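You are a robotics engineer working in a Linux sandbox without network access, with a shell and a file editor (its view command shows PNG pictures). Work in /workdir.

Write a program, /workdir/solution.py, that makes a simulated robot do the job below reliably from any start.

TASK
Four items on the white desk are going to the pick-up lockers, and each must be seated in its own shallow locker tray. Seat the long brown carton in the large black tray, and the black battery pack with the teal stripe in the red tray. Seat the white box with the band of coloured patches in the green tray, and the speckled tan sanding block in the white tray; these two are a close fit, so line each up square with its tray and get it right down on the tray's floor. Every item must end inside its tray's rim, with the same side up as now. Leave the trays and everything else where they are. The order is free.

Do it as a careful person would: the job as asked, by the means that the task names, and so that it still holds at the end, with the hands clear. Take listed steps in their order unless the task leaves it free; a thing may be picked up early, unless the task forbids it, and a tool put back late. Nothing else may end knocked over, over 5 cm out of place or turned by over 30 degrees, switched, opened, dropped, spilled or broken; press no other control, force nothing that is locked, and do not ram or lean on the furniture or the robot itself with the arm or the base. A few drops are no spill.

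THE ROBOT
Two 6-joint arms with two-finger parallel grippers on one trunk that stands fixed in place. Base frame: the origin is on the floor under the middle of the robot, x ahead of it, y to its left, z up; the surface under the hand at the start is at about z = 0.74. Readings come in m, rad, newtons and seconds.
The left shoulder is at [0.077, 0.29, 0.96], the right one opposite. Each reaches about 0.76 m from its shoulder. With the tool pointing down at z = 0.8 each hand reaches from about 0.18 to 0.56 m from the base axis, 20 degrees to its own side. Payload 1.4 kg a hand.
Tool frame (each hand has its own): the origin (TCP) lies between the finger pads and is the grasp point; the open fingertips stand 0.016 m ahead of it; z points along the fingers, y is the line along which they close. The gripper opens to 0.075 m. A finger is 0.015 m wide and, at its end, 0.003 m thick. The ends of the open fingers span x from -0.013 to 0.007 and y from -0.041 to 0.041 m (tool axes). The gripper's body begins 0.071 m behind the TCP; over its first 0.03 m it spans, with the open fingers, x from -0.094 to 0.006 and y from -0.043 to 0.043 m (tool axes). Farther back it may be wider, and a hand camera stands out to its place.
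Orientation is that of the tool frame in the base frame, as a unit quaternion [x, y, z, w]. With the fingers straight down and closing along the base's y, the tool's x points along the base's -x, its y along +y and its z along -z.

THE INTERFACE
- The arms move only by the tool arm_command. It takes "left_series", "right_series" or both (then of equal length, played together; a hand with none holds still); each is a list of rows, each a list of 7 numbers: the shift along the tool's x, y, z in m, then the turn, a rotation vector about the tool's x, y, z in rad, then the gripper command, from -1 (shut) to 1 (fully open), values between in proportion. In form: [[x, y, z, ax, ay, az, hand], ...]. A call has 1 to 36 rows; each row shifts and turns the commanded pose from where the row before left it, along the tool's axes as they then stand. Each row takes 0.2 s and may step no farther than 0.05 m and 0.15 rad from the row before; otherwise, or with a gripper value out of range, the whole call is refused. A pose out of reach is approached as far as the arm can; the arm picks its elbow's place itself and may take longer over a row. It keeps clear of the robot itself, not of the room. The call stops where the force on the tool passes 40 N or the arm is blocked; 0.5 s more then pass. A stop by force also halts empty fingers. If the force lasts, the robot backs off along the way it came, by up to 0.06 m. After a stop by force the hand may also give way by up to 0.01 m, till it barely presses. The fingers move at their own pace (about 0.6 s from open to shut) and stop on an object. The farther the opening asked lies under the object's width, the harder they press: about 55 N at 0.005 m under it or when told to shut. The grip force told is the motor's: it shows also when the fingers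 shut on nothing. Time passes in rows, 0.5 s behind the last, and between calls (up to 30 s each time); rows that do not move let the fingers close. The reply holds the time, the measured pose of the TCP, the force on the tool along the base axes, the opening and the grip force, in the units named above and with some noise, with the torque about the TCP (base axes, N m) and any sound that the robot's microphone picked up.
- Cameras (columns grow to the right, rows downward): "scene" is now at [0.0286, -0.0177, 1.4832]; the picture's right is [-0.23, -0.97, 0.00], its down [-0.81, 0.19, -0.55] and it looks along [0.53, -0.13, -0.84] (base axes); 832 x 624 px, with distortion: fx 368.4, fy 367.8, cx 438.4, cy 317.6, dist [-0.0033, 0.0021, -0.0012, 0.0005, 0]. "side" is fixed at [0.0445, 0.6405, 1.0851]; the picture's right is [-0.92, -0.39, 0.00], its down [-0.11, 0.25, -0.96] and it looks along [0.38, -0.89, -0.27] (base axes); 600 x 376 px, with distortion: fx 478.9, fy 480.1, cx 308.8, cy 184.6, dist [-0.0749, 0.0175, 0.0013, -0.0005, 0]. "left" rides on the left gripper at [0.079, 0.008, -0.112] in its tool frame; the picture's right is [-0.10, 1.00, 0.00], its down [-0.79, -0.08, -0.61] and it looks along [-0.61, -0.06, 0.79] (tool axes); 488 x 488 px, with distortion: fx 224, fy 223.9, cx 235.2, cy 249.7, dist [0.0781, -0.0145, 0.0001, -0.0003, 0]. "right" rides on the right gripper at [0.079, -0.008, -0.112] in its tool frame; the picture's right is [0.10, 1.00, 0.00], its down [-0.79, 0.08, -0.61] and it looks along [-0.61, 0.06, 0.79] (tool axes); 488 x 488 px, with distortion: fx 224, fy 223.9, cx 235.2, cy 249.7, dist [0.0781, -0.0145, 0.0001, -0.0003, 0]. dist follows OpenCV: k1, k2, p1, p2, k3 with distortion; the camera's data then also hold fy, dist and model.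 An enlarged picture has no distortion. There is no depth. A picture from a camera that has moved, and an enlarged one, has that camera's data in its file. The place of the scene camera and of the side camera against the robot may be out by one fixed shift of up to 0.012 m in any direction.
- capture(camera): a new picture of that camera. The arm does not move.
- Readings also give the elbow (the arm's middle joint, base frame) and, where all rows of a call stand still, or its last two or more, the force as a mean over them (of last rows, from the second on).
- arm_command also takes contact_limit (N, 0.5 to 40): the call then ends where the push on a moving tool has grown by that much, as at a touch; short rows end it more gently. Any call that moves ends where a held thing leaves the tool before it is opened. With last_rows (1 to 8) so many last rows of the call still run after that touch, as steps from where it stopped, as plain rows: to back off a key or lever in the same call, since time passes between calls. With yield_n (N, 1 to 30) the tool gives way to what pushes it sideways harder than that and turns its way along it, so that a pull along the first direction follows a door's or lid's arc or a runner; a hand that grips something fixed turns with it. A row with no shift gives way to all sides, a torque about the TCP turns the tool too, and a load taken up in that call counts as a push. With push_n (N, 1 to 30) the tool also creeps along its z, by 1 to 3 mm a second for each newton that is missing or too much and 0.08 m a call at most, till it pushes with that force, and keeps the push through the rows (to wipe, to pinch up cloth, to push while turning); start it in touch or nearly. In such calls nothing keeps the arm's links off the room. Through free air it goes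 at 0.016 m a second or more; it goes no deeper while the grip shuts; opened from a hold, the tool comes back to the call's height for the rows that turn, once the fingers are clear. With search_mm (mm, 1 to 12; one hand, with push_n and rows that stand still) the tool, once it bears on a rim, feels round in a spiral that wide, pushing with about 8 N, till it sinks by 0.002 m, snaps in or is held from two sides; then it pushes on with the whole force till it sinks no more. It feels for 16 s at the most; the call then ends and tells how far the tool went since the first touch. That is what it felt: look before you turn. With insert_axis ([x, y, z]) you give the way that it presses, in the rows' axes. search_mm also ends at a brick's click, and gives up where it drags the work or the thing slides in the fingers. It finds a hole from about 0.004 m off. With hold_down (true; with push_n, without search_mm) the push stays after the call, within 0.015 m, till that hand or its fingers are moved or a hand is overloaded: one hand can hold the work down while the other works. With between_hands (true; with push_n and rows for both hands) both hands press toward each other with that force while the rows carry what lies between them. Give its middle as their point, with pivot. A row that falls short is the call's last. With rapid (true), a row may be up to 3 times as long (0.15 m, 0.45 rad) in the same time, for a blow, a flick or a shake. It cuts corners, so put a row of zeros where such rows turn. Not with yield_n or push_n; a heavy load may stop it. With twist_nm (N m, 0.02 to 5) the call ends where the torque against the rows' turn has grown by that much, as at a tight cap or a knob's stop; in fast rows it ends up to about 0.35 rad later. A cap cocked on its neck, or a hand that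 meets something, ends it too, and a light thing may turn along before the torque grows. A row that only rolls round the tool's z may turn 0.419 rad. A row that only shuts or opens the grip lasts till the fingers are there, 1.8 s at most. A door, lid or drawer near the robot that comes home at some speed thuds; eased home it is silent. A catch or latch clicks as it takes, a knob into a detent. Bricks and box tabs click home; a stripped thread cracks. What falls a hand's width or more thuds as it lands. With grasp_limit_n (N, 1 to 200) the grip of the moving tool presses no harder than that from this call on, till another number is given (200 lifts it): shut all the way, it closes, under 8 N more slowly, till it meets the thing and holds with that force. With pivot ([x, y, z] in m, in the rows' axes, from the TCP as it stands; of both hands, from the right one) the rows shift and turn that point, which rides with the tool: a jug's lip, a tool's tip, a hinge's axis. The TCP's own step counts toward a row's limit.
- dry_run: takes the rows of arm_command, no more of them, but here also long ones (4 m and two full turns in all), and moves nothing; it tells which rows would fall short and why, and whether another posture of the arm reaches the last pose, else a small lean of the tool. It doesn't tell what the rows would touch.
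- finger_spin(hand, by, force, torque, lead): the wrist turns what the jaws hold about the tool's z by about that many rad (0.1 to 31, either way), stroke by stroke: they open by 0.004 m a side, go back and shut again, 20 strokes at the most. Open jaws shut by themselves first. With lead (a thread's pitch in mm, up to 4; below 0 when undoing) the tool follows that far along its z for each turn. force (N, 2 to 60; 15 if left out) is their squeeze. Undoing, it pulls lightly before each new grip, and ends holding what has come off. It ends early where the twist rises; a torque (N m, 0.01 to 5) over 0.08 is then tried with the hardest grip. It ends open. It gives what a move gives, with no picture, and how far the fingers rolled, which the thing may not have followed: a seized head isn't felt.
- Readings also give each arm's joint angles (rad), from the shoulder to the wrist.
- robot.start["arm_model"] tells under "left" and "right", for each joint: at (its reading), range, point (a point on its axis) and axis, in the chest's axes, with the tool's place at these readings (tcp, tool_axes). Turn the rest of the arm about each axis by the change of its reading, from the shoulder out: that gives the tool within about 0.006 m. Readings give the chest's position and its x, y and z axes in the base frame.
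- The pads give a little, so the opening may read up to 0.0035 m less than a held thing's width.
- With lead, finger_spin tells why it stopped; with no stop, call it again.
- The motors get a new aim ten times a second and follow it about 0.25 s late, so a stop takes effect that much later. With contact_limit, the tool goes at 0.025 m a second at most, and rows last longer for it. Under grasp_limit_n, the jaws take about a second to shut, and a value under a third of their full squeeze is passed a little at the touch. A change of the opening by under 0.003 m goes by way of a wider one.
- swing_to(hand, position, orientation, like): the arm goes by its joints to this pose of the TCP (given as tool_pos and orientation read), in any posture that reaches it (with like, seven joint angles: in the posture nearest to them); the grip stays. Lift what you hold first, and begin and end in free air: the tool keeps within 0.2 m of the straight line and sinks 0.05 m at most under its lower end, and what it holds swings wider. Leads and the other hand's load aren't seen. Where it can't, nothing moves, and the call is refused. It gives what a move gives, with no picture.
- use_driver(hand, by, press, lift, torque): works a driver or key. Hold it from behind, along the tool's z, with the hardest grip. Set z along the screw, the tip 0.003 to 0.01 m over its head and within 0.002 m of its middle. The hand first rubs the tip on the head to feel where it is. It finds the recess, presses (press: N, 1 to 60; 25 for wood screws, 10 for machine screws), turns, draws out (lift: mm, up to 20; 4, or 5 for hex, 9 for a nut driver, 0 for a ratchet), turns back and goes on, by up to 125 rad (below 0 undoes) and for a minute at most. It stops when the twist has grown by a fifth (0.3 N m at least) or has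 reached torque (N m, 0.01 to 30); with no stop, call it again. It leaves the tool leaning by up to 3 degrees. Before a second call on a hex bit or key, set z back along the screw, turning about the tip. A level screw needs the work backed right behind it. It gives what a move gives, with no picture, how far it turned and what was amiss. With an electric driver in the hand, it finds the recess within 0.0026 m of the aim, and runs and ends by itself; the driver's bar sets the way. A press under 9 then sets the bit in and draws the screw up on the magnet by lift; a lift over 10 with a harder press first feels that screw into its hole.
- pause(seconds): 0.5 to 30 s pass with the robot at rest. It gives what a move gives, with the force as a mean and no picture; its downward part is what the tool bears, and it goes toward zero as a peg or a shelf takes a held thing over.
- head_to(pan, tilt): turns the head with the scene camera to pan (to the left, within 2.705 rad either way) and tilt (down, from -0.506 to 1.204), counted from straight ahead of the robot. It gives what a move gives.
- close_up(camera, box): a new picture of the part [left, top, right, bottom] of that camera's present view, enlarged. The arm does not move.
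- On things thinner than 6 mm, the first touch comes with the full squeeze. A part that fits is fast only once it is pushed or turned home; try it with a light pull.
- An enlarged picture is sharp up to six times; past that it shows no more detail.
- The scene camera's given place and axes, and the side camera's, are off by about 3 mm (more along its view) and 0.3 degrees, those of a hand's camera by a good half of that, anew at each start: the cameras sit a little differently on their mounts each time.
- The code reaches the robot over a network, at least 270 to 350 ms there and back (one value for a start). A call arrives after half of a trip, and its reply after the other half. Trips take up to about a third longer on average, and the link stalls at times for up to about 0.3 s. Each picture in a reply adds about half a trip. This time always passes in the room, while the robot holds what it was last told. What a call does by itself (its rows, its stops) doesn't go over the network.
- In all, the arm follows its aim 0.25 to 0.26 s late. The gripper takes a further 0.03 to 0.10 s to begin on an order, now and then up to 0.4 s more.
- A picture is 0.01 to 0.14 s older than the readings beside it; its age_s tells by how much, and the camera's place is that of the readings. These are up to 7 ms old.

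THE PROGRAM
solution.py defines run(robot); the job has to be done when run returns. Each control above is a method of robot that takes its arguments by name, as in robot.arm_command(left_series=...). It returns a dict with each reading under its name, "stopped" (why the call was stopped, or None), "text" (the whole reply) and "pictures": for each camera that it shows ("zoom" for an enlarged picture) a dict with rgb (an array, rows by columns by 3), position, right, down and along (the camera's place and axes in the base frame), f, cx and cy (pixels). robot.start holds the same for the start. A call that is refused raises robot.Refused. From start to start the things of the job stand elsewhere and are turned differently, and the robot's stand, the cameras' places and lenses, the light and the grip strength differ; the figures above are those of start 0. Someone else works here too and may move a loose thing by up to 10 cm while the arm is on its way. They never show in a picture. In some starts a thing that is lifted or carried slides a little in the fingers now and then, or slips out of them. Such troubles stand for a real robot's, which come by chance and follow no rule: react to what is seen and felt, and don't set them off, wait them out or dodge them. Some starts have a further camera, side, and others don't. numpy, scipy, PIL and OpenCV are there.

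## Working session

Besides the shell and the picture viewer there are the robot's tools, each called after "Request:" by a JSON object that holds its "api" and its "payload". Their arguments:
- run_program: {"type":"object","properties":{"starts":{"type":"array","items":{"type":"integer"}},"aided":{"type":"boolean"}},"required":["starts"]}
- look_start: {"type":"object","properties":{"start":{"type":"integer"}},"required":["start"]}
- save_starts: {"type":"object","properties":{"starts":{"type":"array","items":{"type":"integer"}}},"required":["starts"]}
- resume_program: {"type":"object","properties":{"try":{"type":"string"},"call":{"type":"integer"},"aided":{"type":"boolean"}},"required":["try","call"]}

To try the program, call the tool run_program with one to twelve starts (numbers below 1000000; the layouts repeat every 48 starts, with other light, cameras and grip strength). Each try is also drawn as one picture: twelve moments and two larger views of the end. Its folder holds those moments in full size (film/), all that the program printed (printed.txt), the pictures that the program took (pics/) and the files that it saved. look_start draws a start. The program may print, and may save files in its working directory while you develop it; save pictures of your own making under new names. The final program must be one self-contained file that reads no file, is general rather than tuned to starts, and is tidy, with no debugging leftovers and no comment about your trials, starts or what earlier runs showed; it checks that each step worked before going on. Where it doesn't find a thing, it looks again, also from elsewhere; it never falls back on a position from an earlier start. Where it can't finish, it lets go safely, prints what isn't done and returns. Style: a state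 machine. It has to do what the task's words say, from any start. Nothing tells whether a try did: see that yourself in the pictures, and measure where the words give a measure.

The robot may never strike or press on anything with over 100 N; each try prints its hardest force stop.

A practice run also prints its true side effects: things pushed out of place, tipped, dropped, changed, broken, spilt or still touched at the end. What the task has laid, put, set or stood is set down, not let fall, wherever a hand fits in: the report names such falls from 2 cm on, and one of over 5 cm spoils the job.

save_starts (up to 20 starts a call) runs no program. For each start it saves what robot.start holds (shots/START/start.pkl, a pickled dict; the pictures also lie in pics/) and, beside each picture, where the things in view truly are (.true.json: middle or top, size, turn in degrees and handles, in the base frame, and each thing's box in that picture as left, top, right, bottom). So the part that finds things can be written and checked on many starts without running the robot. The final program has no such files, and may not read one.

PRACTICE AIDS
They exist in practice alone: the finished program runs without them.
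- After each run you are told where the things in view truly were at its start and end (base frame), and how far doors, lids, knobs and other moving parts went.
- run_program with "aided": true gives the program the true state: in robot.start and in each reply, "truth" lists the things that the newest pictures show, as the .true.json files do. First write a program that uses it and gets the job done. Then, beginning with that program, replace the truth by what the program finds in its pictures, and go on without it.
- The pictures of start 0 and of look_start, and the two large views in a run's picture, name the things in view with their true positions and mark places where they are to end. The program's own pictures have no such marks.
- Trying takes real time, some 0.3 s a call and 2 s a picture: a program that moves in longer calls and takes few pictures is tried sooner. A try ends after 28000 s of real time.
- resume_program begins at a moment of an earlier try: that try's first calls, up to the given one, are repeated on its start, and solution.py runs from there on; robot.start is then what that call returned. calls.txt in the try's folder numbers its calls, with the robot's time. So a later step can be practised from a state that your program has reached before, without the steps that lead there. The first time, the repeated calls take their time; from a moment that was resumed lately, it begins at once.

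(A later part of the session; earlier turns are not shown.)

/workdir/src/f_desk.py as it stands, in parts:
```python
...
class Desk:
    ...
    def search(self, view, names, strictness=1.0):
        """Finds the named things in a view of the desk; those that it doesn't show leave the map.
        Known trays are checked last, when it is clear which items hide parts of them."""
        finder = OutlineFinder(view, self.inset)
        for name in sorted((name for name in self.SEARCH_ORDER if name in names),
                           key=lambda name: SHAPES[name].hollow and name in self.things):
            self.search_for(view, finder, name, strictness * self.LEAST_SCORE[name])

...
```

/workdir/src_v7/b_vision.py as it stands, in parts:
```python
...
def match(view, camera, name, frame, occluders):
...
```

```bash
cd /workdir && grep -n "tuck_in\|lower\|\] align\|recover" runs/023_start67/out.txt | head -30; awk '/\] tuck_in sanding/{c++} c>=1' runs/023_start67/out.txt | head -120 | cut -c1-250
```

```text
45:[50 t=87] align white box
53:[58 t=95] lower white box
121:[134 t=209] align sanding block
133:[147 t=225] tuck_in sanding block
143:[159 t=241] lower sanding block
155:[172 t=259] align sanding block
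165:[181 t=269] tuck_in sanding block
184:[207 t=310] lower sanding block
196:[227 t=340] align sanding block
204:[236 t=351] tuck_in sanding block
223:[268 t=401] lower sanding block
236:[274 t=415] recover sanding block
245:[284 t=428] recover sanding block
248:[288 t=433] recover sanding block
251:[292 t=437] recover sanding block
254:[296 t=442] recover sanding block
257:[300 t=447] recover sanding block
260:[304 t=452] recover sanding block
263:[308 t=456] recover sanding block
[147 t=225] tuck_in sanding block
        mv 5 [-1.2 -0.7  2.4] miss [ 0.5 -0.2  2.2]mm [ 0.3 -0.4  0.3]d sag [-0.1 -0.5 -0.1  0.1  0.1 -0.3] F [-4.6, 2.1, 0.2]
        mv 1 [-0.5  0.2 -2.2] miss [0.1 0.2 0.3]mm [ 0.1 -0.1  0.4]d sag [ 0.   0.1 -0.4  0.3 -0.3  0.1] F [-2.3, 0.0, 0.7]
        mv 3 [ -0.1  -0.2 -13.3] miss [-0.9  0.2  0.5]mm [-0.4 -0.1 -0.3]d sag [ 0.   0.2 -0.5  0.4 -0.4  0.5] F [-1.3, 0.0, 2.3]
   look#29 q=0.62 err [-2.9 -9.2 -0.5]mm [-0.4 -2.2  2.3]d whox:0.80/21 gray:0.58/45 whay:0.68/15
      lag [-1.   0.3 -4.9] F [-1.3, 0.0, 2.3] w 0.063 hold [-0.6  1.7 32.2] d [ 0.2 -0.2  1.3]mm [ 0.8  0.  -0.1]d | in tray [-7.  -1.7 14.4] yaw -0.6 h [17.3 16.4  4.5  3.6] true-mine [ 0.3  0.5 -2.3]
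        mv 2 [9.1 1.3 1.3] miss [-1.5  0.4 -2.1]mm [-0.1  0.5 -0. ]d sag [ 0.   0.5 -0.5  0.4 -0.4  0.5] F [-4.9, 0.9, 0.1]
        mv 1 [ 1.5 -0.4  2.1] miss [-0.4  0.2 -1.1]mm [-0.   0.3 -0.1]d sag [ 0.   0.5 -0.6  0.4 -0.1  0.4] F [1.2, 0.8, -1.5]
   look#30 q=0.62 err [-2.6 -8.3  0.5]mm [-0.1 -2.2  2.2]d whox:0.79/21 gray:0.57/48 whay:0.68/36
      lag [ 4.1 -0.9  5.4] F [1.2, 0.8, -1.5] w 0.063 hold [-0.8  1.6 32.5] d [-0.1 -0.1  0.4]mm [ 0.7  0.  -0.1]d | in tray [ 1.5  0.9 15.2] yaw -0.1 h [18.4 18.   4.4  4. ] true-mine [-0.4  0.  -4.1]
[159 t=241] lower sanding block
        mv 9 [ -4.8  -1.1 -12. ] miss [1.1 0.4 4.1]mm [-0.1  0.2  0.1]d sag [ 0.   0.1 -0.6  0.4 -0.   0.2] F [4.0, -1.2, -0.5]
   look#31 q=0.61 err [-2.7 -7.3  2.3]mm [-0.2 -2.4  2.4]d whox:0.76/23 gray:0.59/44 whay:0.62/35
      lag [ 1.5 -2.3  0. ] F [4.0, -1.2, -0.5] w 0.063 hold [-0.7  1.8 33.3] d [0.1 0.2 0.7]mm [0.4 0.6 0.3]d | in tray [1.4 1.4 8.2] yaw -0.5 h [4.  3.4 5.1 4.5] true-mine [-0.3 -0.6 -3.2]
        mv 2 [-0.3 -1.7 -7.2] miss [0.5 0.9 5.9]mm [-0.1 -0.3 -0.4]d sag [-0.2  0.1 -0.  -0.6  0.1  0.1] F [-3.5, 2.8, 5.3]
   look#32 q=0.60 err [-2.7 -7.3  2.6]mm [-0.2 -2.4  2.4]d whox:0.73/24 gray:0.56/43 whay:0.67/23
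      lag [  1.6  -3.5 -10.9] F [-3.5, 2.8, 5.3] w 0.063 hold [ 2.9  1.3 30.2] d [ 3.6 -0.5 -3. ]mm [-1.7 -0.  -0.4]d | in tray [-1.9  2.4 10.2] yaw -0.2 h [5.  6.8 5.7 7.4] true-mine [ 3.  -1.  -6.2]
        mv 3 [  2.9  -1.5 -11.3] miss [-1.3  1.  11.2]mm [0.8 0.2 0.5]d sag [-0.3  1.  -0.  -1.3  0.1 -0.4] F [-4.3, 2.6, 11.0]
   look#33 q=0.62 err [-3.2 -8.1  3.1]mm [-0.  -2.5  2.3]d whox:0.76/26 gray:0.57/45 whay:0.69/24
      lag [  3.5  -2.9 -21.9] F [-4.3, 2.6, 11.0] w 0.063 hold [ 3.1  0.8 29.8] d [ 0.2 -0.4 -0.4]mm [-0.3  0.   0.1]d | in tray [-1.4  1.5 11.1] yaw 0.2 h [6.5 7.9 6.4 7.7] true-mine [ 3.4 -1.2 -7.1]
        mv 3 [ 0.  0. 25.] miss [  2.7  -1.9 -20.9]mm [-0.6 -0.2 -0.2]d sag [-0.1  2.5 -0.  -3.4 -0.5  0.2] F [0.0, -0.2, -3.0]
        mv 3 [-2.7  1.9 20.9] miss [ 1.7 -1.7  0.7]mm [-0.6 -0.5 -0.3]d sag [-0.1 -0.3 -0.4  0.1 -0.4  0.2] F [-0.5, -0.9, -2.9]
[172 t=259] align sanding block
   look#34 q=0.64 err [-3.  -7.8  4.4]mm [-0.1 -2.2  2.3]d caon:0.67/14 whox:0.77/41 gray:0.60/52 reay:0.67/16 whay:0.69/28
      lag [ 3.1 -1.7  8.2] F [-0.5, -0.9, -2.9] w 0.063 hold [ 3.2  0.7 29.3] d [ 0.2 -0.1 -0.5]mm [-0.3 -0.4 -0.5]d | in tray [-3.1 -0.2 38.6] yaw -0.1 h [34.5 35.4 33.9 34.8] true-mine [ 2.9 -1.6 -8.6]
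        mv 3 [  2.9   0.7 -11.6] miss [-1.5 -1.4  1.8]mm [ 0.   0.2 -0. ]d sag [-0.1 -0.3 -0.4  0.6 -0.1 -0. ] F [-0.2, 0.0, 1.5]
        mv 1 [ 1.5  1.4 -1.8] miss [-0.3  0.5 -1.2]mm [0.  0.1 0.1]d sag [ 0.1 -0.1 -0.4  0.2 -0.1  0.2] F [-0.3, -0.1, 1.4]
   look#35 q=0.62 err [-4.1 -8.6  4.5]mm [-0.  -2.4  2. ]d whox:0.76/34 gray:0.56/51 reay:0.62/13 whay:0.68/28
      lag [ 0.2  1.5 -2.3] F [-0.3, -0.1, 1.4] w 0.063 hold [ 4.7  0.7 29.3] d [ 1.5 -0.  -0. ]mm [-0.4  1.6 -0.6]d | in tray [-2.   0.1 25.8] yaw 0.4 h [19.8 20.4 23.2 23.7] true-mine [ 3.4 -2.  -8.8]
        mv 2 [2.9 0.2 1.1] miss [0.5 0.8 0.5]mm [ 0.1 -0.3 -0.1]d sag [ 0.1 -0.1 -0.4  0.2 -0.1  0.2] F [-3.4, 0.6, 0.5]
   look#36 q=0.62 err [-3.6 -8.7  4. ]mm [-0.  -2.6  2. ]d whox:0.78/25 gray:0.52/55 reay:0.54/13 whay:0.74/40
      lag [ 1.1  0.2 -1.4] F [-3.4, 0.6, 0.5] w 0.063 hold [ 2.8  1.1 30.6] d [-1.9  0.4  1.4]mm [ 1.1 -0.6  0.3]d | in tray [ 2.5  0.  25.6] yaw -0.1 h [22.2 21.2 22.1 21. ] true-mine [ 2.4 -1.4 -7.6]
[181 t=269] tuck_in sanding block
        mv 6 [-3.4 -0.6  2.5] miss [ 5.2 -0.5  3.2]mm [-0.1 -1.5  0. ]d sag [ 0.1  0.1 -0.5  0.3 -0.3  0.2] F [-3.0, 1.2, 2.1]
        mv 2 [-5.2  0.5 -3.2] miss [ 4.5 -1.2  3.3]mm [-0.3 -0.8 -0.2]d sag [ 0.1  0.8 -0.5  0.9 -0.7  0.3] F [-1.2, 1.1, 3.1]
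        mv 3 [ -4.5   1.2 -16.3] miss [ 1.4 -3.8  9.7]mm [-1.3 -0.2 -0. ]d sag [ 0.1  0.9  0.2  0.9 -0.8  0.3] F [3.7, -0.5, 7.2]
        mv 2 [-1.4  3.8 -9.7] miss [ 0.9 -3.9  9. ]mm [-1.5  0.   0.2]d sag [ 0.1  1.8  0.7  0.  -0.   0.1] F [1.6, 0.6, 10.8]
   look#37 q=0.61 err [-2.8 -7.2  3.8]mm [ 0.1 -2.6  2.1]d whox:0.83/31 gray:0.56/52 whay:0.54/33
      lag [-13.    9.6 -26.9] F [1.6, 0.6, 10.8] w 0.063 hold [ 1.6  1.1 30.5] d [-1.2 -0.  -0.1]mm [ 0.6  9.7 -2.7]d | in tray [ 2.9 -2.9 24.1] yaw 3.1 h [18.8 16.7 23.5 21.5] true-mine [ 1.7 -1.7 -8.1]
        mv 8 [ 4.1  2.  -8.8] miss [-10.1   2.5   1.3]mm [0.9 3.6 1.2]d sag [ 0.1  2.7  1.1 -0.8  1.4  0. ] F [-3.1, 0.4, 7.9]
        mv 3 [10.1 -2.5 -1.3] miss [-9.9  1.2  0.5]mm [0.7 2.9 0.9]d sag [ 0.1  2.7  1.1 -2.8  1.7  0.8] F [5.7, -2.4, 7.0]
   look#38 q=0.62 err [-3.5 -6.4  1.7]mm [ 0.8 -2.1  1.7]d whox:0.83/20 gray:0.60/41 whay:0.57/10
      lag [ 10.3   4.8 -23.3] F [5.7, -2.4, 7.0] w 0.063 hold [ 1.3  1.  33.2] d [-0.4 -0.1  2.7]mm [-0.7  0.8 -1.6]d | in tray [-9.7  3.5 11.7] yaw 2.0 h [15.4 18.1 -2.8 -0.1] true-mine [ 6.2 -1.9 -5.5]
        mv 3 [10.2 -2.   4.3] miss [-9.   3.4 -3.7]mm [0.7 2.3 0.2]d sag [ 0.1  2.2  0.7 -4.5  2.3  1.6] F [-2.4, -0.4, 5.5]
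        mv 2 [ 9.  -3.4  3.7] miss [-4.3  2.8 -3.5]mm [ 0.5  1.1 -0.2]d sag [ 0.1  1.6 -0.4 -5.3  2.3  1.7] F [-1.9, -0.6, 3.7]
   look#39 q=0.63 err [-4.9 -7.1  1.5]mm [ 1.  -1.9  1.4]d whox:0.83/22 gray:0.59/41 whay:0.64/12
      lag [ 25.6  -1.1 -14.9] F [-1.9, -0.6, 3.7] w 0.0627 hold [ 3.1  0.5 28.7] d [ 1.9 -0.5 -4.6]mm [ 1.3  8.8 -1.1]d | in tray [-0.9  2.3 16.1] yaw 0.5 h [12.  11.4 12.9 12.3] true-mine [  3.1  -0.5 -10.1]
        mv 6 [ 6.6 -2.3 -1.1] miss [ 7.6 -1.4  2. ]mm [-0.6 -2.5 -1.1]d sag [ 0.1  1.1 -0.8 -5.7  2.3  1.7] F [-1.3, -1.8, 8.0]
        mv 3 [-7.6  1.4 -2. ] miss [ 6.5 -1.1  2. ]mm [-1.  -2.4 -0.7]d sag [ 0.2  1.4 -0.  -5.7  1.6  1.4] F [1.3, -0.2, 10.3]
   look#40 q=0.54 err [-6.2 -6.1  1.4]mm [ 1.2 -2.   1.5]d whox:0.83/26 gray:0.57/35 whay:0.33/27
      lag [ 10.7   2.5 -37. ] F [1.3, -0.2, 10.3] w 0.0627 hold [ 2.3  1.1 29.2] d [-0.9  0.6  0.6]mm [-0.2  1.   0.3]d | in tray [ 8.8 -0.5 16.5] yaw -0.8 h [16.2 15.5  9.5  8.8] true-mine [-7.6  1.3 -9.5]
[207 t=310] lower sanding block
        mv 5 [ -9.7  -0.  -13.3] miss [ 4.  -0.6 12.2]mm [-0.8 -0.2  1.1]d sag [ 0.2  2.6 -0.  -5.7  1.5  0.7] F [5.1, -0.6, 11.3]
   look#41 q=0.56 err [-3.8 -5.8  2.4]mm [ 0.9 -2.   2. ]d whox:0.84/26 gray:0.59/39 whay:0.35/27
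      lag [  8.3   1.1 -39.8] F [5.1, -0.6, 11.3] w 0.0627 hold [ 3.1  0.6 28.7] d [ 0.8 -0.6 -0.6]mm [ 0.3 -0.1 -0.2]d | in tray [ 6.5 -0.1 16.8] yaw 1.6 h [13.5 12.  13.7 12.1] true-mine [-6.4  0.7 -9.8]
        mv 5 [ -5.6  -0.9 -15.8] miss [ 1.1 -0.6 15.2]mm [-0.3  0.2  1.1]d sag [-0.3  2.6  0.8 -5.7  2.3  0.7] F [2.8, 1.3, 15.5]
   look#42 q=0.57 err [-3.4 -6.1  2.7]mm [ 0.9 -2.   1.9]d whox:0.83/24 gray:0.58/36 whay:0.35/16
      lag [  1.1   4.3 -53.8] F [2.8, 1.3, 15.5] w 0.0627 hold [ 2.6  0.7 28.6] d [-0.5  0.1 -0.1]mm [ 0.2 -0.   0.2]d | in tray [ 2.4 -1.3 16.6] yaw 0.4 h [13.  12.5 12.6 12.1] true-mine [ -4.4   1.3 -10.6]
        mv 5 [ -1.7   1.  -17.5] miss [-1.3 -0.5 16.9]mm [-0.   1.   0.3]d sag [-0.6  4.3  0.8 -5.7  3.   1.3] F [2.2, 0.5, 20.5]
   look#43 q=0.59 err [-3.  -6.3  2.8]mm [ 1.  -2.   1.9]d whox:0.83/23 gray:0.59/36 whay:0.39/15
      lag [ -4.1   7.5 -66.8] F [2.2, 0.5, 20.5] w 0.0627 hold [ 2.7  0.7 28.7] d [0.1 0.  0. ]mm [0.2 0.2 0. ]d | in tray [-0.4 -0.9 16.1] yaw 0.2 h [12.9 12.8 11.5 11.3] true-mine [ -1.8   2.  -10.1]
        mv 3 [ 0.  0. 25.] miss [ -7.5   1.7 -23.6]mm [ 1.1  1.2 -0.6]d sag [-0.6  5.4  2.  -5.7  3.4  1.4] F [5.7, -1.5, 6.8]
        mv 3 [ 7.5 -1.7 23.6] miss [ -4.7   4.5 -21.6]mm [ 1.8  0.7 -1.8]d sag [-0.6  3.4 -0.2 -3.   3.1  1.5] F [-2.6, 0.3, 0.1]
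[227 t=340] align sanding block
   look#44 q=0.62 err [-3.6 -5.9  0.8]mm [ 1.3 -2.3  1.8]d whox:0.82/19 gray:0.61/34
      lag [ 8.2  1.2 -3.8] F [-2.6, 0.3, 0.1] w 0.0627 hold [ 2.7  1.2 28.8] d [0.1 0.5 0.1]mm [0.1 0.6 0.5]d | in tray [-5.3  4.8 17.3] yaw -2.1 h [12.7 14.8 11.7 13.8] true-mine [  6.4  -0.4 -11.3]
        mv 3 [ 6.  -3.5  9.7] miss [ 2.3  2.  -7.9]mm [ 0.8 -0.9 -1.4]d sag [-0.1  0.9 -0.6 -1.5  1.2  1.2] F [3.8, -1.7, -1.1]
        mv 2 [-2.3 -2.   7.9] miss [ 2.8  0.2 -3.3]mm [-0.2 -1.  -0.5]d sag [ 0.2 -0.1 -0.6 -0.8 -0.2  0.5] F [5.5, -1.7, -2.2]
        mv 1 [-2.8 -0.2  3.3] miss [ 0.4 -0.3  0.5]mm [-0.1 -0.1  0. ]d sag [ 0.2 -0.1 -0.6  0.2 -0.5  0.2] F [1.0, 0.0, -1.7]
   look#45 q=0.68 err [-3.6 -6.5  0.8]mm [ 1.1 -2.4  1.4]d caon:0.73/11 whox:0.85/32 gray:0.56/34 whay:0.81/15
      lag [ 2.9 -0.8  7.2] F [1.0, 0.0, -1.7] w 0.0627 hold [ 2.8  0.8 29.1] d [ 0.1 -0.4  0.4]mm [ 0.4 -0.1 -0.6]d | in tray [ 1.6 -0.4 27.2] yaw 0.1 h [23.5 22.8 23.6 22.8] true-mine [ -3.6   0.4 -10.2]
[236 t=351] tuck_in sanding block
        mv 6 [-1.9  0.   1. ] miss [ 24.3 -12.6 -11.1]mm [-4.5 -7.3  1. ]d sag [ 0.2 -0.1 -0.6  0.2 -0.5  0.2] F [-1.6, 0.6, 3.9]
        mv 7 [-24.3  12.6  11.1] miss [ 24.  -12.6 -11.9]mm [-3.9 -7.6  0.8]d sag [ 0.2  0.8 -0.9 -2.7  1.1  0.3] F [2.0, -0.9, 6.0]
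        mv 7 [-24.   12.6  -1.1] miss [ 21.4 -12.    0.5]mm [-3.1 -6.8  0.3]d sag [ 0.   2.  -0.9 -2.7  2.5  0.6] F [-0.4, 0.8, 11.2]
        mv 6 [-21.4  12.   -0.5] miss [18.4 -9.2  0. ]mm [-2.6 -5.2  0.5]d sag [ 0.   3.8 -0.8 -3.9  3.3  1. ] F [5.0, -2.3, 15.8]
   look#46 q=0.47 err [-5.7 -7.2  2.2]mm [ 0.9 -2.   1.7]d caon:0.60/12 whox:0.85/41 gray:0.57/28 whay:0.04/41 MISSING {'white tray'}
      lag [ -3.   15.2 -55.1] F [5.0, -2.3, 15.8] w 0.0627 hold [ 2.6  0.8 28.9] d [-0.2  0.  -0.2]mm [ 0.2  0.7 -0.2]d | in tray [ 14.1 -12.7  16.9] yaw 0.6 h [16.1 12.7 13.1  9.7] true-mine [-16.6   9.9  -8.9]
        mv 5 [-14.1  13.8  -1.5] miss [ 10.2 -10.4   0.8]mm [-2.5 -3.4  1.3]d sag [ 0.   4.1  1.7 -5.7  4.2  1.3] F [-5.1, 0.5, 19.1]
        mv 4 [-10.2  10.4  -0.8] miss [ 9.1 -8.7  0.5]mm [-2.1 -2.3  1.2]d sag [ 0.2  5.7  0.  -5.7  5.7  2.1] F [4.7, -3.2, 19.8]
   look#47 q=0.57 err [-7.5 -6.7  2.7]mm [ 1.  -1.7  1.4]d whox:0.85/37 gray:0.58/31 whay:0.13/18
      lag [ 11.3  22.3 -80.9] F [4.7, -3.2, 19.8] w 0.0627 hold [ 2.4  1.3 29.2] d [-0.2  0.5  0.3]mm [-0.3  1.   0.3]d | in tray [ 6.6 -6.  16.2] yaw 0.1 h [17.1 15.1  9.3  7.3] true-mine [-8.7  4.6 -9.2]
        mv 3 [-9.4  9.3 -0.7] miss [ 4.5 -6.5  0.6]mm [-1.8 -1.6  0.6]d sag [ 0.2  5.7  1.9 -5.7  5.7  2.6] F [1.5, -2.0, 18.6]
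        mv 2 [-4.5  6.5 -0.6] miss [ 3.2 -4.7  0.4]mm [-1.7 -0.8  0.8]d sag [ 0.3  5.7  1.8 -5.7  5.7  2.6] F [1.3, -1.2, 20.1]
   look#48 q=0.61 err [-7.2 -6.5  2.6]mm [ 1.2 -1.8  1.5]d whox:0.83/25 gray:0.61/33 whay:0.46/15
      lag [ 10.5  22.2 -84.7] F [1.3, -1.2, 20.1] w 0.0627 hold [ 2.2  1.6 29.6] d [-0.2  0.3  0.3]mm [-0.3  0.8  0.3]d | in tray [ 0.5 -1.  15.6] yaw 0.4 h [17.5 16.1  7.1  5.7] true-mine [-2.9  2.7 -8.5]
        mv 2 [-4.8  5.5 -0. ] miss [ 2.8 -3.1 -0.4]mm [-1.2 -0.2  1.1]d sag [ 0.3  5.7  1.4 -5.7  5.7  2.6] F [3.1, -2.8, 20.0]
        mv 2 [-2.8  3.1  0.4] miss [-2.  -1.6 -0.3]mm [-0.7  0.7  0.9]d sag [ 0.3  5.7  1.5 -5.7  5.7  2.8] F [-2.2, 0.1, 18.5]
   look#49 q=0.65 err [-7.3 -5.7  2.3]mm [ 1.4 -1.8  1.5]d whox:0.83/24 gray:0.60/32 whay:0.75/9
      lag [ 19.6  15.1 -77.8] F [-2.2, 0.1, 18.5] w 0.0627 hold [ 1.7  1.5 31.6] d [-0.5 -0.1  2. ]mm [-0.7 -0.3 -0.7]d | in tray [-7.   4.4 13.1] yaw 1.6 h [16.5 16.9  1.3  1.7] true-mine [ 4.  -1.4 -6. ]
[268 t=401] lower sanding block
        mv 9 [ 4.5 -4.2 -9.6] miss [-18.    8.6   9.1]mm [1.9 6.7 0.8]d sag [ 0.2  5.7  0.1 -5.7  5.7  3. ] F [5.4, -1.3, 14.5]
   look#50 q=0.64 err [-4.8 -5.9  2.3]mm [ 1.5 -1.8  1.8]d whox:0.82/20 gray:0.63/31
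      lag [ 19.7   9.8 -62. ] F [5.4, -1.3, 14.5] w 0.0624 hold [ 3.   0.6 27. ] d [ 1.4 -0.9 -4.6]mm [ 2.   6.7 -0.8]d | in tray [-14.8   9.3  16.7] yaw 2.1 h [12.3 12.8 12.6 13.1] true-mine [ 14.   -5.1 -10.7]
   STOPPED 274 stopped in row 14 (left hand): the force on the tool changed by as much as was asked; the commanded pose now lies on the row's line, as far along as the tool got t: 415.2
left_tool_pos: [0.3572, 0.1064, 0.7963]
left_orientation: [-0.005, 0.937, -0.091, -0.336]
left_wrist_force: [-9.5, 4.1, 4.1]
left_ft_torque: [0.09, 0.06, 0.09]
left_grip_width: 0.0627
left_grip_force: 32.1
left_joint angles: [0.367, 1.262, 0.0, 0.892, 1.593, 1.173, 0.25]
left_elbow: [0.313,
[274 t=415] recover sanding block
[276 t=418] put_back sanding block
[276 t=418] route sanding block
[276 t=418] set_down_here sanding block
   KEY 277 left hand out of reach, approached as far as the arm can row 1 (row 1: joint 4 at its end (1 is at the shoulder); short by 0.022 m and 0.035 rad)
        mv 8 [  0.    0.  -28.4] miss [ 0.1  0.  28.4]mm [0. 0. 0.]d sag [-0.2  0.3  0.6 -0.4 -0.1  0.2] F [-9.7, 3.7, 4.3]
   KEY 279 left hand out of reach, approached as far as the arm can row 1 (row 1: joint 4 at its end (1 is at the shoulder); short by 0.036 m and 0.0 rad)
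[281 t=424] withdraw sanding block
   KEY 284 left hand out of reach, approached as far as the arm can row 1 (row 1: joint 4 at its end (1 is at the shoulder); short by 0.016 m and 0.087 rad)
[284 t=428] recover sanding block
[285 t=429] withdraw sanding block
   KEY 288 left hand out of reach, approached as far as the arm can row 1 (row 1: joint 4 at its end (1 is at the shoulder); short by 0.012 m and 0.07 rad)
[288 t=433] recover sanding block
[289 t=434] withdraw sanding block
   KEY 292 left hand out of reach, approached as far as the arm can row 1 (row 1: joint 4 at its end (1 is at the shoulder); short by 0.011 m and 0.052 rad)
[292 t=437] recover sanding block
[293 t=439] withdraw sanding block
```

```bash
cd /workdir && ls runs | sed 's/_start.*//' | sort | uniq -c | tail -12; cat > tm.py <<'E'
import re,glob,sys,numpy as np
np.set_printoptions(precision=1,suppress=True,linewidth=200)
rows={}
for d in sorted(glob.glob('/workdir/runs/0*/out.txt')):
    run=d.split('/')[-2]
    if int(run[:3])<int(sys.argv[1]): continue
    st=None
    for l in open(d):
        m=re.match(r'\[(\d+) t=(\d+)\] (\w+) ?(.*)',l)
        if m: st,name=m.group(3),m.group(4).strip(); k=0
        m=re.search(r' h \[([^\]]*)\] true-mine \[([^\]]*)\]',l)
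        if m and st=='lower':
            k+=1; rows.setdefault(name,[]).append((run,k,np.array(m.group(1).split(),float),np.array(m.group(2).split(),float)))
for n,r in rows.items():
    t=np.array([x[3] for x in r if x[1]==1]); print(n,len(t),'mean',t.mean(0),'sd',t.std(0),'zmin',t[:,2].min(),'zmax',t[:,2].max(),'presses',np.bincount([x[1] for x in r]))
    for x in r:
        if abs(x[3][2])>3.5: print('   ',*x)
E
python tm.py 14
```

```text
      8 012
      8 013
      4 014
     12 015
      6 016
      7 017
      1 018
      1 019
      4 020
      6 021
      2 022
     12 023
white box 35 mean [-0.9 -0.   1.1] sd [0.5 0.3 0.4] zmin 0.2 zmax 1.7 presses [ 0 35]
sanding block 38 mean [ 9.3 -2.   0.4] sd [58.9  9.1  3.3] zmin -10.7 zmax 8.6 presses [ 0 38  5  2]
    014_start50 1 [5.3 5.2 6.  5.9] [-5.1  0.1 -3.6]
    017_start27 1 [-1.3 -2.3 -1.1 -2.1] [-1.1 -0.3  3.7]
    023_start55 1 [-1.8 -1.5  0.4  0.7] [-2.6 -3.5  8.6]
    023_start67 2 [5.  6.8 5.7 7.4] [ 3.  -1.  -6.2]
    023_start67 3 [6.5 7.9 6.4 7.7] [ 3.4 -1.2 -7.1]
    023_start67 1 [13.5 12.  13.7 12.1] [-6.4  0.7 -9.8]
    023_start67 2 [13.  12.5 12.6 12.1] [ -4.4   1.3 -10.6]
    023_start67 3 [12.9 12.8 11.5 11.3] [ -1.8   2.  -10.1]
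    023_start67 1 [12.3 12.8 12.6 13.1] [ 14.   -5.1 -10.7]
battery 37 mean [-1.6  0.   0.8] sd [1.3 0.7 0.9] zmin -1.1 zmax 2.5 presses [ 0 37 13  1]
carton 31 mean [-0.3 -0.4  1.1] sd [1.3 1.  1.5] zmin -3.0 zmax 4.5 presses [ 0 31]
    016_start22 1 [ 5.5 -1.4  6.8 -0.2] [ 3.2 -0.8  4.5]
    023_start85 1 [0.1 0.3 1.4 1.5] [ 0.7 -0.8  4.2]
```

```bash
cd /workdir && python st.py 023 | cut -c1-420; awk '/\] grasp sanding/{c++} c>=1' runs/023_start55/out.txt | grep -v "mv " | head -60 | cut -c1-230
```

```text
023_start53 box:l40/s0/r31/c5 block:l40/s0/r46/c4 look#16 {'sanding block'} WITHDRAW@88 sack:0.67(MOVED 78) block:l35/s0/r24/c6 arton:r10/s0/r150/c2 ttery:r55/s10/r14/c13 look#50 {'red tray'} look#51 {'red tray'} END calls 336 t 551.2 cpu 55.9 qmin 0.36
023_start55 box:r20/s0/r48/c5 block:l55/s7/r24/c8 arton:r15/s0/r139/c3 look#38 {'carton'} WITHDRAW@190 caon:0.69(MOVED 57) arton:r15/s0/r191/c3 ttery:r40/s20/r12/c21 END calls 333 t 532.6 cpu 66.4 qmin 0.00
023_start59 box:l30/s0/r59/c4 block:l30/s0/r51/c4 arton:r10/s0/r65/c5 ttery:l55/s7/r24/c25> ttery:r20/s0/r104/c9 END calls 395 t 621.7 cpu 65.5 qmin 0.38
023_start60 box:l25/s0/r71/c4 block:l20/s0/r73/c3 look#26 {'sanding block'} WITHDRAW@149 arton:r15/s0/r108/c3 ttery:l50/s16/r17/c26> WITHDRAW@245 ttery:l50/s16/r19/c26> ttery:r45/s0/r119/c4 END calls 413 t 680.1 cpu 72.2 qmin 0.45
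023_start67 box:r20/s0/r63/c2 block:l-5/s14/r16/c12 REALIGN@172 REALIGN@227 look#46 {'white tray'} !STOPPED 274 stopped in row 14 (left hand): the force on the  RECOVER@274 PUT_BACK@276 SET_DOWN_HERE@276 !KEY 277 left hand out of reach, approached as far as the arm !KEY 279 left hand out of reach, approached as far as the arm WITHDRAW@281 !KEY 284 left hand out of reach, approached as far as the arm RECOVER@284 WITHD
023_start75 box:l15/s0/r81/c3 block:l15/s0/r106/c2 arton:r20/s0/r177/c4 look#34 {'black tray'} ttery:l55/s10/r26/c20 END calls 308 t 485.4 cpu 60.0 qmin 0.00
023_start76 box:l20/s0/r50/c3 block:l10/s0/r104/c2 look#16 {'sanding block'} WITHDRAW@90 sack:0.61(MOVED 87) block:l10/s0/r55/c2 arton:r0/s0/r131/c3 ttery:r55/s7/r17/c18> ttery:r20/s0/r58/c3 !STOPPED 334 stopped in row 3 (right hand): the held thing le RECOVER@334 WITHDRAW@336 ttery:r20/s0/r63/c4 END calls 411 t 674.3 cpu 71.7 qmin 0.00
023_start84 box:l35/s0/r68/c3 !STOPPED 43 stopped in row 8 (left hand): the held thing left RECOVER@43 WITHDRAW@45 box:l25/s0/r79/c2 look#7 {'white box'} WITHDRAW@62 box:l25/s0/r79/c2 block:l25/s0/r75/c3 arton:r30/s0/r214/c6 ttery:r60/s16/r4/c56> RECOVER@334 BACK_OFF@335 !STOPPED 350 stopped in row 3 (right hand): the force on the  RECOVER@350 BACK_OFF@351 RECOVER@362 PUT_BACK@363 RECOVER@401 PUT_BACK@402 RECOVER@428
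023_start85 box:l25/s0/r79/c2 block:l25/s0/r60/c3 arton:r5/s0/r130/c3 ttery:l55/s0/r96/c18 END calls 322 t 517.1 cpu 52.3 qmin 0.41
023_start116 box:l25/s0/r52/c3 block:l25/s0/r81/c2 arton:r5/s0/r94/c5 look#37 {'black tray'} ttery:l55/s16/r9/c33> bary:0.73(MOVED 11) ttery:r30/s0/r72/c10 END calls 411 t 642.7 cpu 71.7 qmin 0.22
023_start119 box:l20/s0/r83/c3 block:l15/s0/r78/c2 look#32 {'carton'} WITHDRAW@159 caon:0.72(MOVED 50) arton:r25/s0/r155/c14 PUT_BACK@197 arton:r25/s0/r157/c14 PUT_BACK@248 ttery:r50/s0/r13/c9 arton:r25/s0/r157/c14 PUT_BACK@371 arton:r25/s0/r160/c14 PUT_BACK@424 arton:r25/s0/r160/c14 PUT_BACK@469 arton:r25/s0/r161/c14 PUT_BACK@514 arton:r25/s0/r162/c14 PUT_BACK@559 END calls 582 t 914.4 cpu 98.7 qmin 0.47
023_start127 box:l25/s0/r55/c3 block:l20/s0/r60/c2 arton:r35/s0/r116/c7 ttery:l-5/s22/r15/c39> ttery:l55/s0/r73/c9 END calls 390 t 638.8 cpu 59.9 qmin 0.00
[102 t=166] grasp sanding block
   width 0.0609 33.0
[104 t=169] lift sanding block
   look#19 q=0.00 err [ 2.8 -8.   1.4]mm [ 1.2  0.2 -1.7]d 
      lag [ 2.7 -2.6 16.6] F [2.0, -1.4, -2.9] w 0.0609 hold [-22.   -1.7  35.7] d [-2.6 -1.7 -2. ]mm [ 0.8 -1.2  0.1]d
[110 t=175] route sanding block
   look#20 q=0.00 err [ 2.8 -8.   1.4]mm [ 1.2  0.2 -1.7]d 
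      lag [ 1.4 -4.  12.4] F [5.7, -3.7, -2.2] w 0.0609 hold [-21.9  -1.1  36.5] d [0.1 0.6 0.8]mm [-1.1 -0.1  0.3]d
   look#21 q=0.00 err [ 2.8 -8.   1.4]mm [ 1.2  0.2 -1.7]d 
      lag [ 2.1 -4.5 10.6] F [1.4, -0.3, -1.8] w 0.0609 hold [-22.3  -1.   36.7] d [-0.4  0.1  0.2]mm [-0.1 -0.3  0.1]d
   look#22 q=0.00 err [ 2.8 -8.   1.4]mm [ 1.2  0.2 -1.7]d 
      lag [ 1.  -2.9 10.9] F [4.6, -2.9, -2.2] w 0.0609 hold [-22.   -1.   36.7] d [ 0.2 -0.  -0. ]mm [ 0.  -0.2  0.2]d
   look#23 q=0.00 err [ 2.8 -8.   1.4]mm [ 1.2  0.2 -1.7]d 
      lag [ 0.4 -3.   8.3] F [3.3, -2.5, -2.4] w 0.0609 hold [-21.6  -1.1  36.6] d [ 0.4 -0.1 -0. ]mm [-0.  -0.3  0.1]d
   look#24 q=0.49 err [ 4.2 -5.5  0.8]mm [ 1.6 -1.1 -1.7]d bary:0.71/28
      lag [ 0.4 -4.   6.7] F [2.6, -1.9, -2.3] w 0.0609 hold [-21.4  -1.1  36.7] d [0.2 0.1 0. ]mm [-0.  -0.4  0. ]d
   look#25 q=0.61 err [ 3.  -7.1  2.3]mm [ 1.3 -0.6 -1.4]d bary:0.73/46 whox:0.65/15 gray:0.52/16 reay:0.70/34 whay:0.48/38
      lag [ 0.7 -3.3  6.7] F [2.2, -3.7, -1.5] w 0.0609 hold [-21.8  -1.1  36.8] d [-0.4 -0.   0.1]mm [ 0.4 -0.1  0.4]d
   look#26 q=0.64 err [ 2.9 -6.2  1.7]mm [ 1.6 -1.2 -1.5]d bary:0.71/64 whox:0.69/26 gray:0.49/31 reay:0.76/33 whay:0.60/57
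      lag [ 0.2 -2.1  6.3] F [1.8, -1.5, -1.8] w 0.0609 hold [-22.5  -0.7  37. ] d [-0.7  0.4  0.2]mm [-0.5  0.1 -0.1]d
   look#27 q=0.60 err [ 3.1 -5.6  1.8]mm [ 1.4 -1.  -1.5]d caon:0.65/13 bary:0.69/50 whox:0.64/38 gray:0.47/44 reay:0.76/25 whay:0.59/76
      lag [-0.1 -1.9  6.3] F [2.3, -1.5, -2.0] w 0.0609 hold [-22.6  -0.7  37. ] d [-0.1  0.  -0. ]mm [-0.1  0.1 -0.1]d | in tray [37.  -5.7 55.2] yaw 1.7 h [52.  52.2 50.3 50.4] true-mine [-0.4  1.2  1.8]
[139 t=219] align sanding block
   look#28 q=0.58 err [ 1.7 -4.9  2. ]mm [ 1.3 -1.1 -1.7]d caon:0.67/26 bary:0.72/42 whox:0.69/34 gray:0.51/51 whay:0.52/114
      lag [ 1.  -1.3  5.8] F [2.4, -1.7, -2.0] w 0.0609 hold [-22.5  -0.7  36.9] d [ 0.1 -0.  -0.1]mm [ 0.   0.1 -0.1]d | in tray [ 1.3 -4.9 55.4] yaw -1.7 h [51.5 51.8 51.  51.4] true-mine [1.5 0.8 0.6]
   look#29 q=0.61 err [ 0.8 -4.4  2.4]mm [ 1.1  0.2 -1.8]d caon:0.66/13 bary:0.80/11 whox:0.69/31 gray:0.51/41 whay:0.64/53
      lag [ 2.  -1.5  1.8] F [-0.9, 1.9, -0.3] w 0.0609 hold [-22.6  -0.7  36.9] d [-0.1 -0.   0. ]mm [ 0.   0.1 -0. ]d | in tray [-0.9 -0.7 27.5] yaw 0.3 h [24.7 24.3 22.8 22.3] true-mine [ 2.6 -0.5  1.5]
[148 t=229] tuck_in sanding block
   look#30 q=0.57 err [ 0.5 -5.6  3.3]mm [ 1.3 -0.9 -1.7]d caon:0.54/13 bary:0.84/9 whox:0.75/33 gray:0.47/41 whay:0.56/43
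      lag [-0.1 -0.9  0.5] F [-1.1, 0.6, 2.0] w 0.0609 hold [-23.3  -0.6  35.8] d [-0.7  0.1 -1.1]mm [ 0.2 -0.6  0.5]d | in tray [-4.4 -0.2 16.1] yaw -0.2 h [18.8 18.6  5.6  5.4] true-mine [ 1.6  0.2 -1. ]
   look#31 q=0.59 err [-0.9 -6.   3.8]mm [ 1.9 -1.4 -1.6]d caon:0.49/12 bary:0.78/10 whox:0.76/33 gray:0.49/42 whay:0.60/41
      lag [ 1.2 -1.   1.5] F [-1.9, 1.0, 0.8] w 0.0609 hold [-21.9  -1.8  35.9] d [ 1.4 -1.2  0.2]mm [ 1.8 -0.1 -0.7]d | in tray [-2.   0.4 16.3] yaw 0.6 h [19.5 18.1  6.6  5.2] true-mine [ 3.3 -0.9 -1.2]
   look#32 q=0.59 err [-2.7 -6.1  3.6]mm [ 1.6 -1.3 -1. ]d caon:0.50/12 whox:0.71/31 gray:0.52/43 whay:0.64/41
      lag [ 2.9 -1.3  0.8] F [-3.5, 2.1, 1.0] w 0.0609 hold [-24.8  -1.8  39.7] d [-2.9  0.   3.8]mm [-2.6 -6.5 -3.4]d | in tray [-4.9  3.6  9.8] yaw 5.0 h [17.1 20.1 -8.5 -5.5] true-mine [ 4.3 -4.2  4.6]
   look#33 q=0.54 err [ 0.8 -5.7  1.2]mm [ 0.9 -1.2 -0.8]d caon:0.70/14 whox:0.72/15 gray:0.55/27 whay:0.48/48
      lag [ 0.5 -4.   3.7] F [0.4, -1.2, 0.0] w 0.0609 hold [-24.3  -1.7  39.8] d [0.5 0.1 0.1]mm [-0.   0.1 -0.1]d | in tray [ 4.6  1.7 12.1] yaw -0.0 h [15.1 14.5  1.7  1. ] true-mine [-3.5 -3.   8. ]
[168 t=258] lower sanding block
   look#34 q=0.59 err [ 0.  -3.9  2.3]mm [ 1.5 -1.3 -0.9]d whox:0.75/20 gray:0.58/17 whay:0.60/19
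      lag [-1.6 -1.3 -1. ] F [0.1, 0.1, 2.6] w 0.0609 hold [-24.5  -1.9  42.2] d [-0.2 -0.2  2.4]mm [ 0.2  0.7 -0. ]d | in tray [1.9 1.6 3.5] yaw 0.2 h [-1.8 -1.5  0.4  0.7] true-mine [-2.6 -3.5  8.6]
[171 t=264] release sanding block
[176 t=272] inspect sanding block
   look#35 q=0.61 err [-4.7 -2.3  3.2]mm [ 1.6 -1.1 -1.2]d caon:0.60/27 bary:0.69/45 sack:0.77/42 whox:0.63/38 gray:0.51/46 reay:0.78/25 whay:0.48/11
      lag [ 0.9 -1.9  3.4] F [1.0, 0.7, -1.4] w 0.0749 | in tray [-0.5  3.2  4. ] yaw -0.5 h [ 0.1  0.4 -0.4 -0.1] true-mine [-1.6 -4.2  0. ]
[179 t=275] survey 
   search#36 caon:0.67 bary:0.70 sack:0.62 whox:0.79 gray:0.53 reay:0.62 blay:0.54 whay:0.63
   seated ['sanding block', 'white box'] unseen [] hard set()
[182 t=284] choose 
   plan carton right lean 15 along 0 z 42 skew 0 spare 137 cost 3.1 
[182 t=284] approach carton
   look#37 q=0.66 err [11.9 -6.  -0.1]mm [-0.5 -0.4 -2.4]d caon:0.74/81 bary:0.81/47 whox:0.69/44 gray:0.63/43 reay:0.75/50 blay:0.49/89 whay:0.81/9
      lag [ 3.3  0.3 -2.7] F [-4.6, -2.6, 0.5] w 0.0748
   plan carton right lean 15 along 0 z 36 skew 0 spare 139 cost 3.1 
[187 t=301] descend carton
   look#38 q=0.43 err [11.5 -6.6  1. ]mm [-0.6 -0.2 -2.4]d caon:0.03/81 bary:0.79/13 whox:0.82/26 gray:0.65/43 reay:0.74/44 blay:0.35/59 MISSING {'carton'}
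      lag [-0.6 -2.5 -7.4] F [-0.6, 0.1, 1.6] w 0.0748
[190 t=304] withdraw carton
[196 t=313] survey 
   search#39 caon:0.69(MOVED 57) bary:0.69 sack:0.62 whox:0.79 gray:0.53 reay:0.61 blay:0.50 whay:0.68
   seated ['sanding block', 'white box'] unseen [] hard set()
[199 t=321] choose 
```

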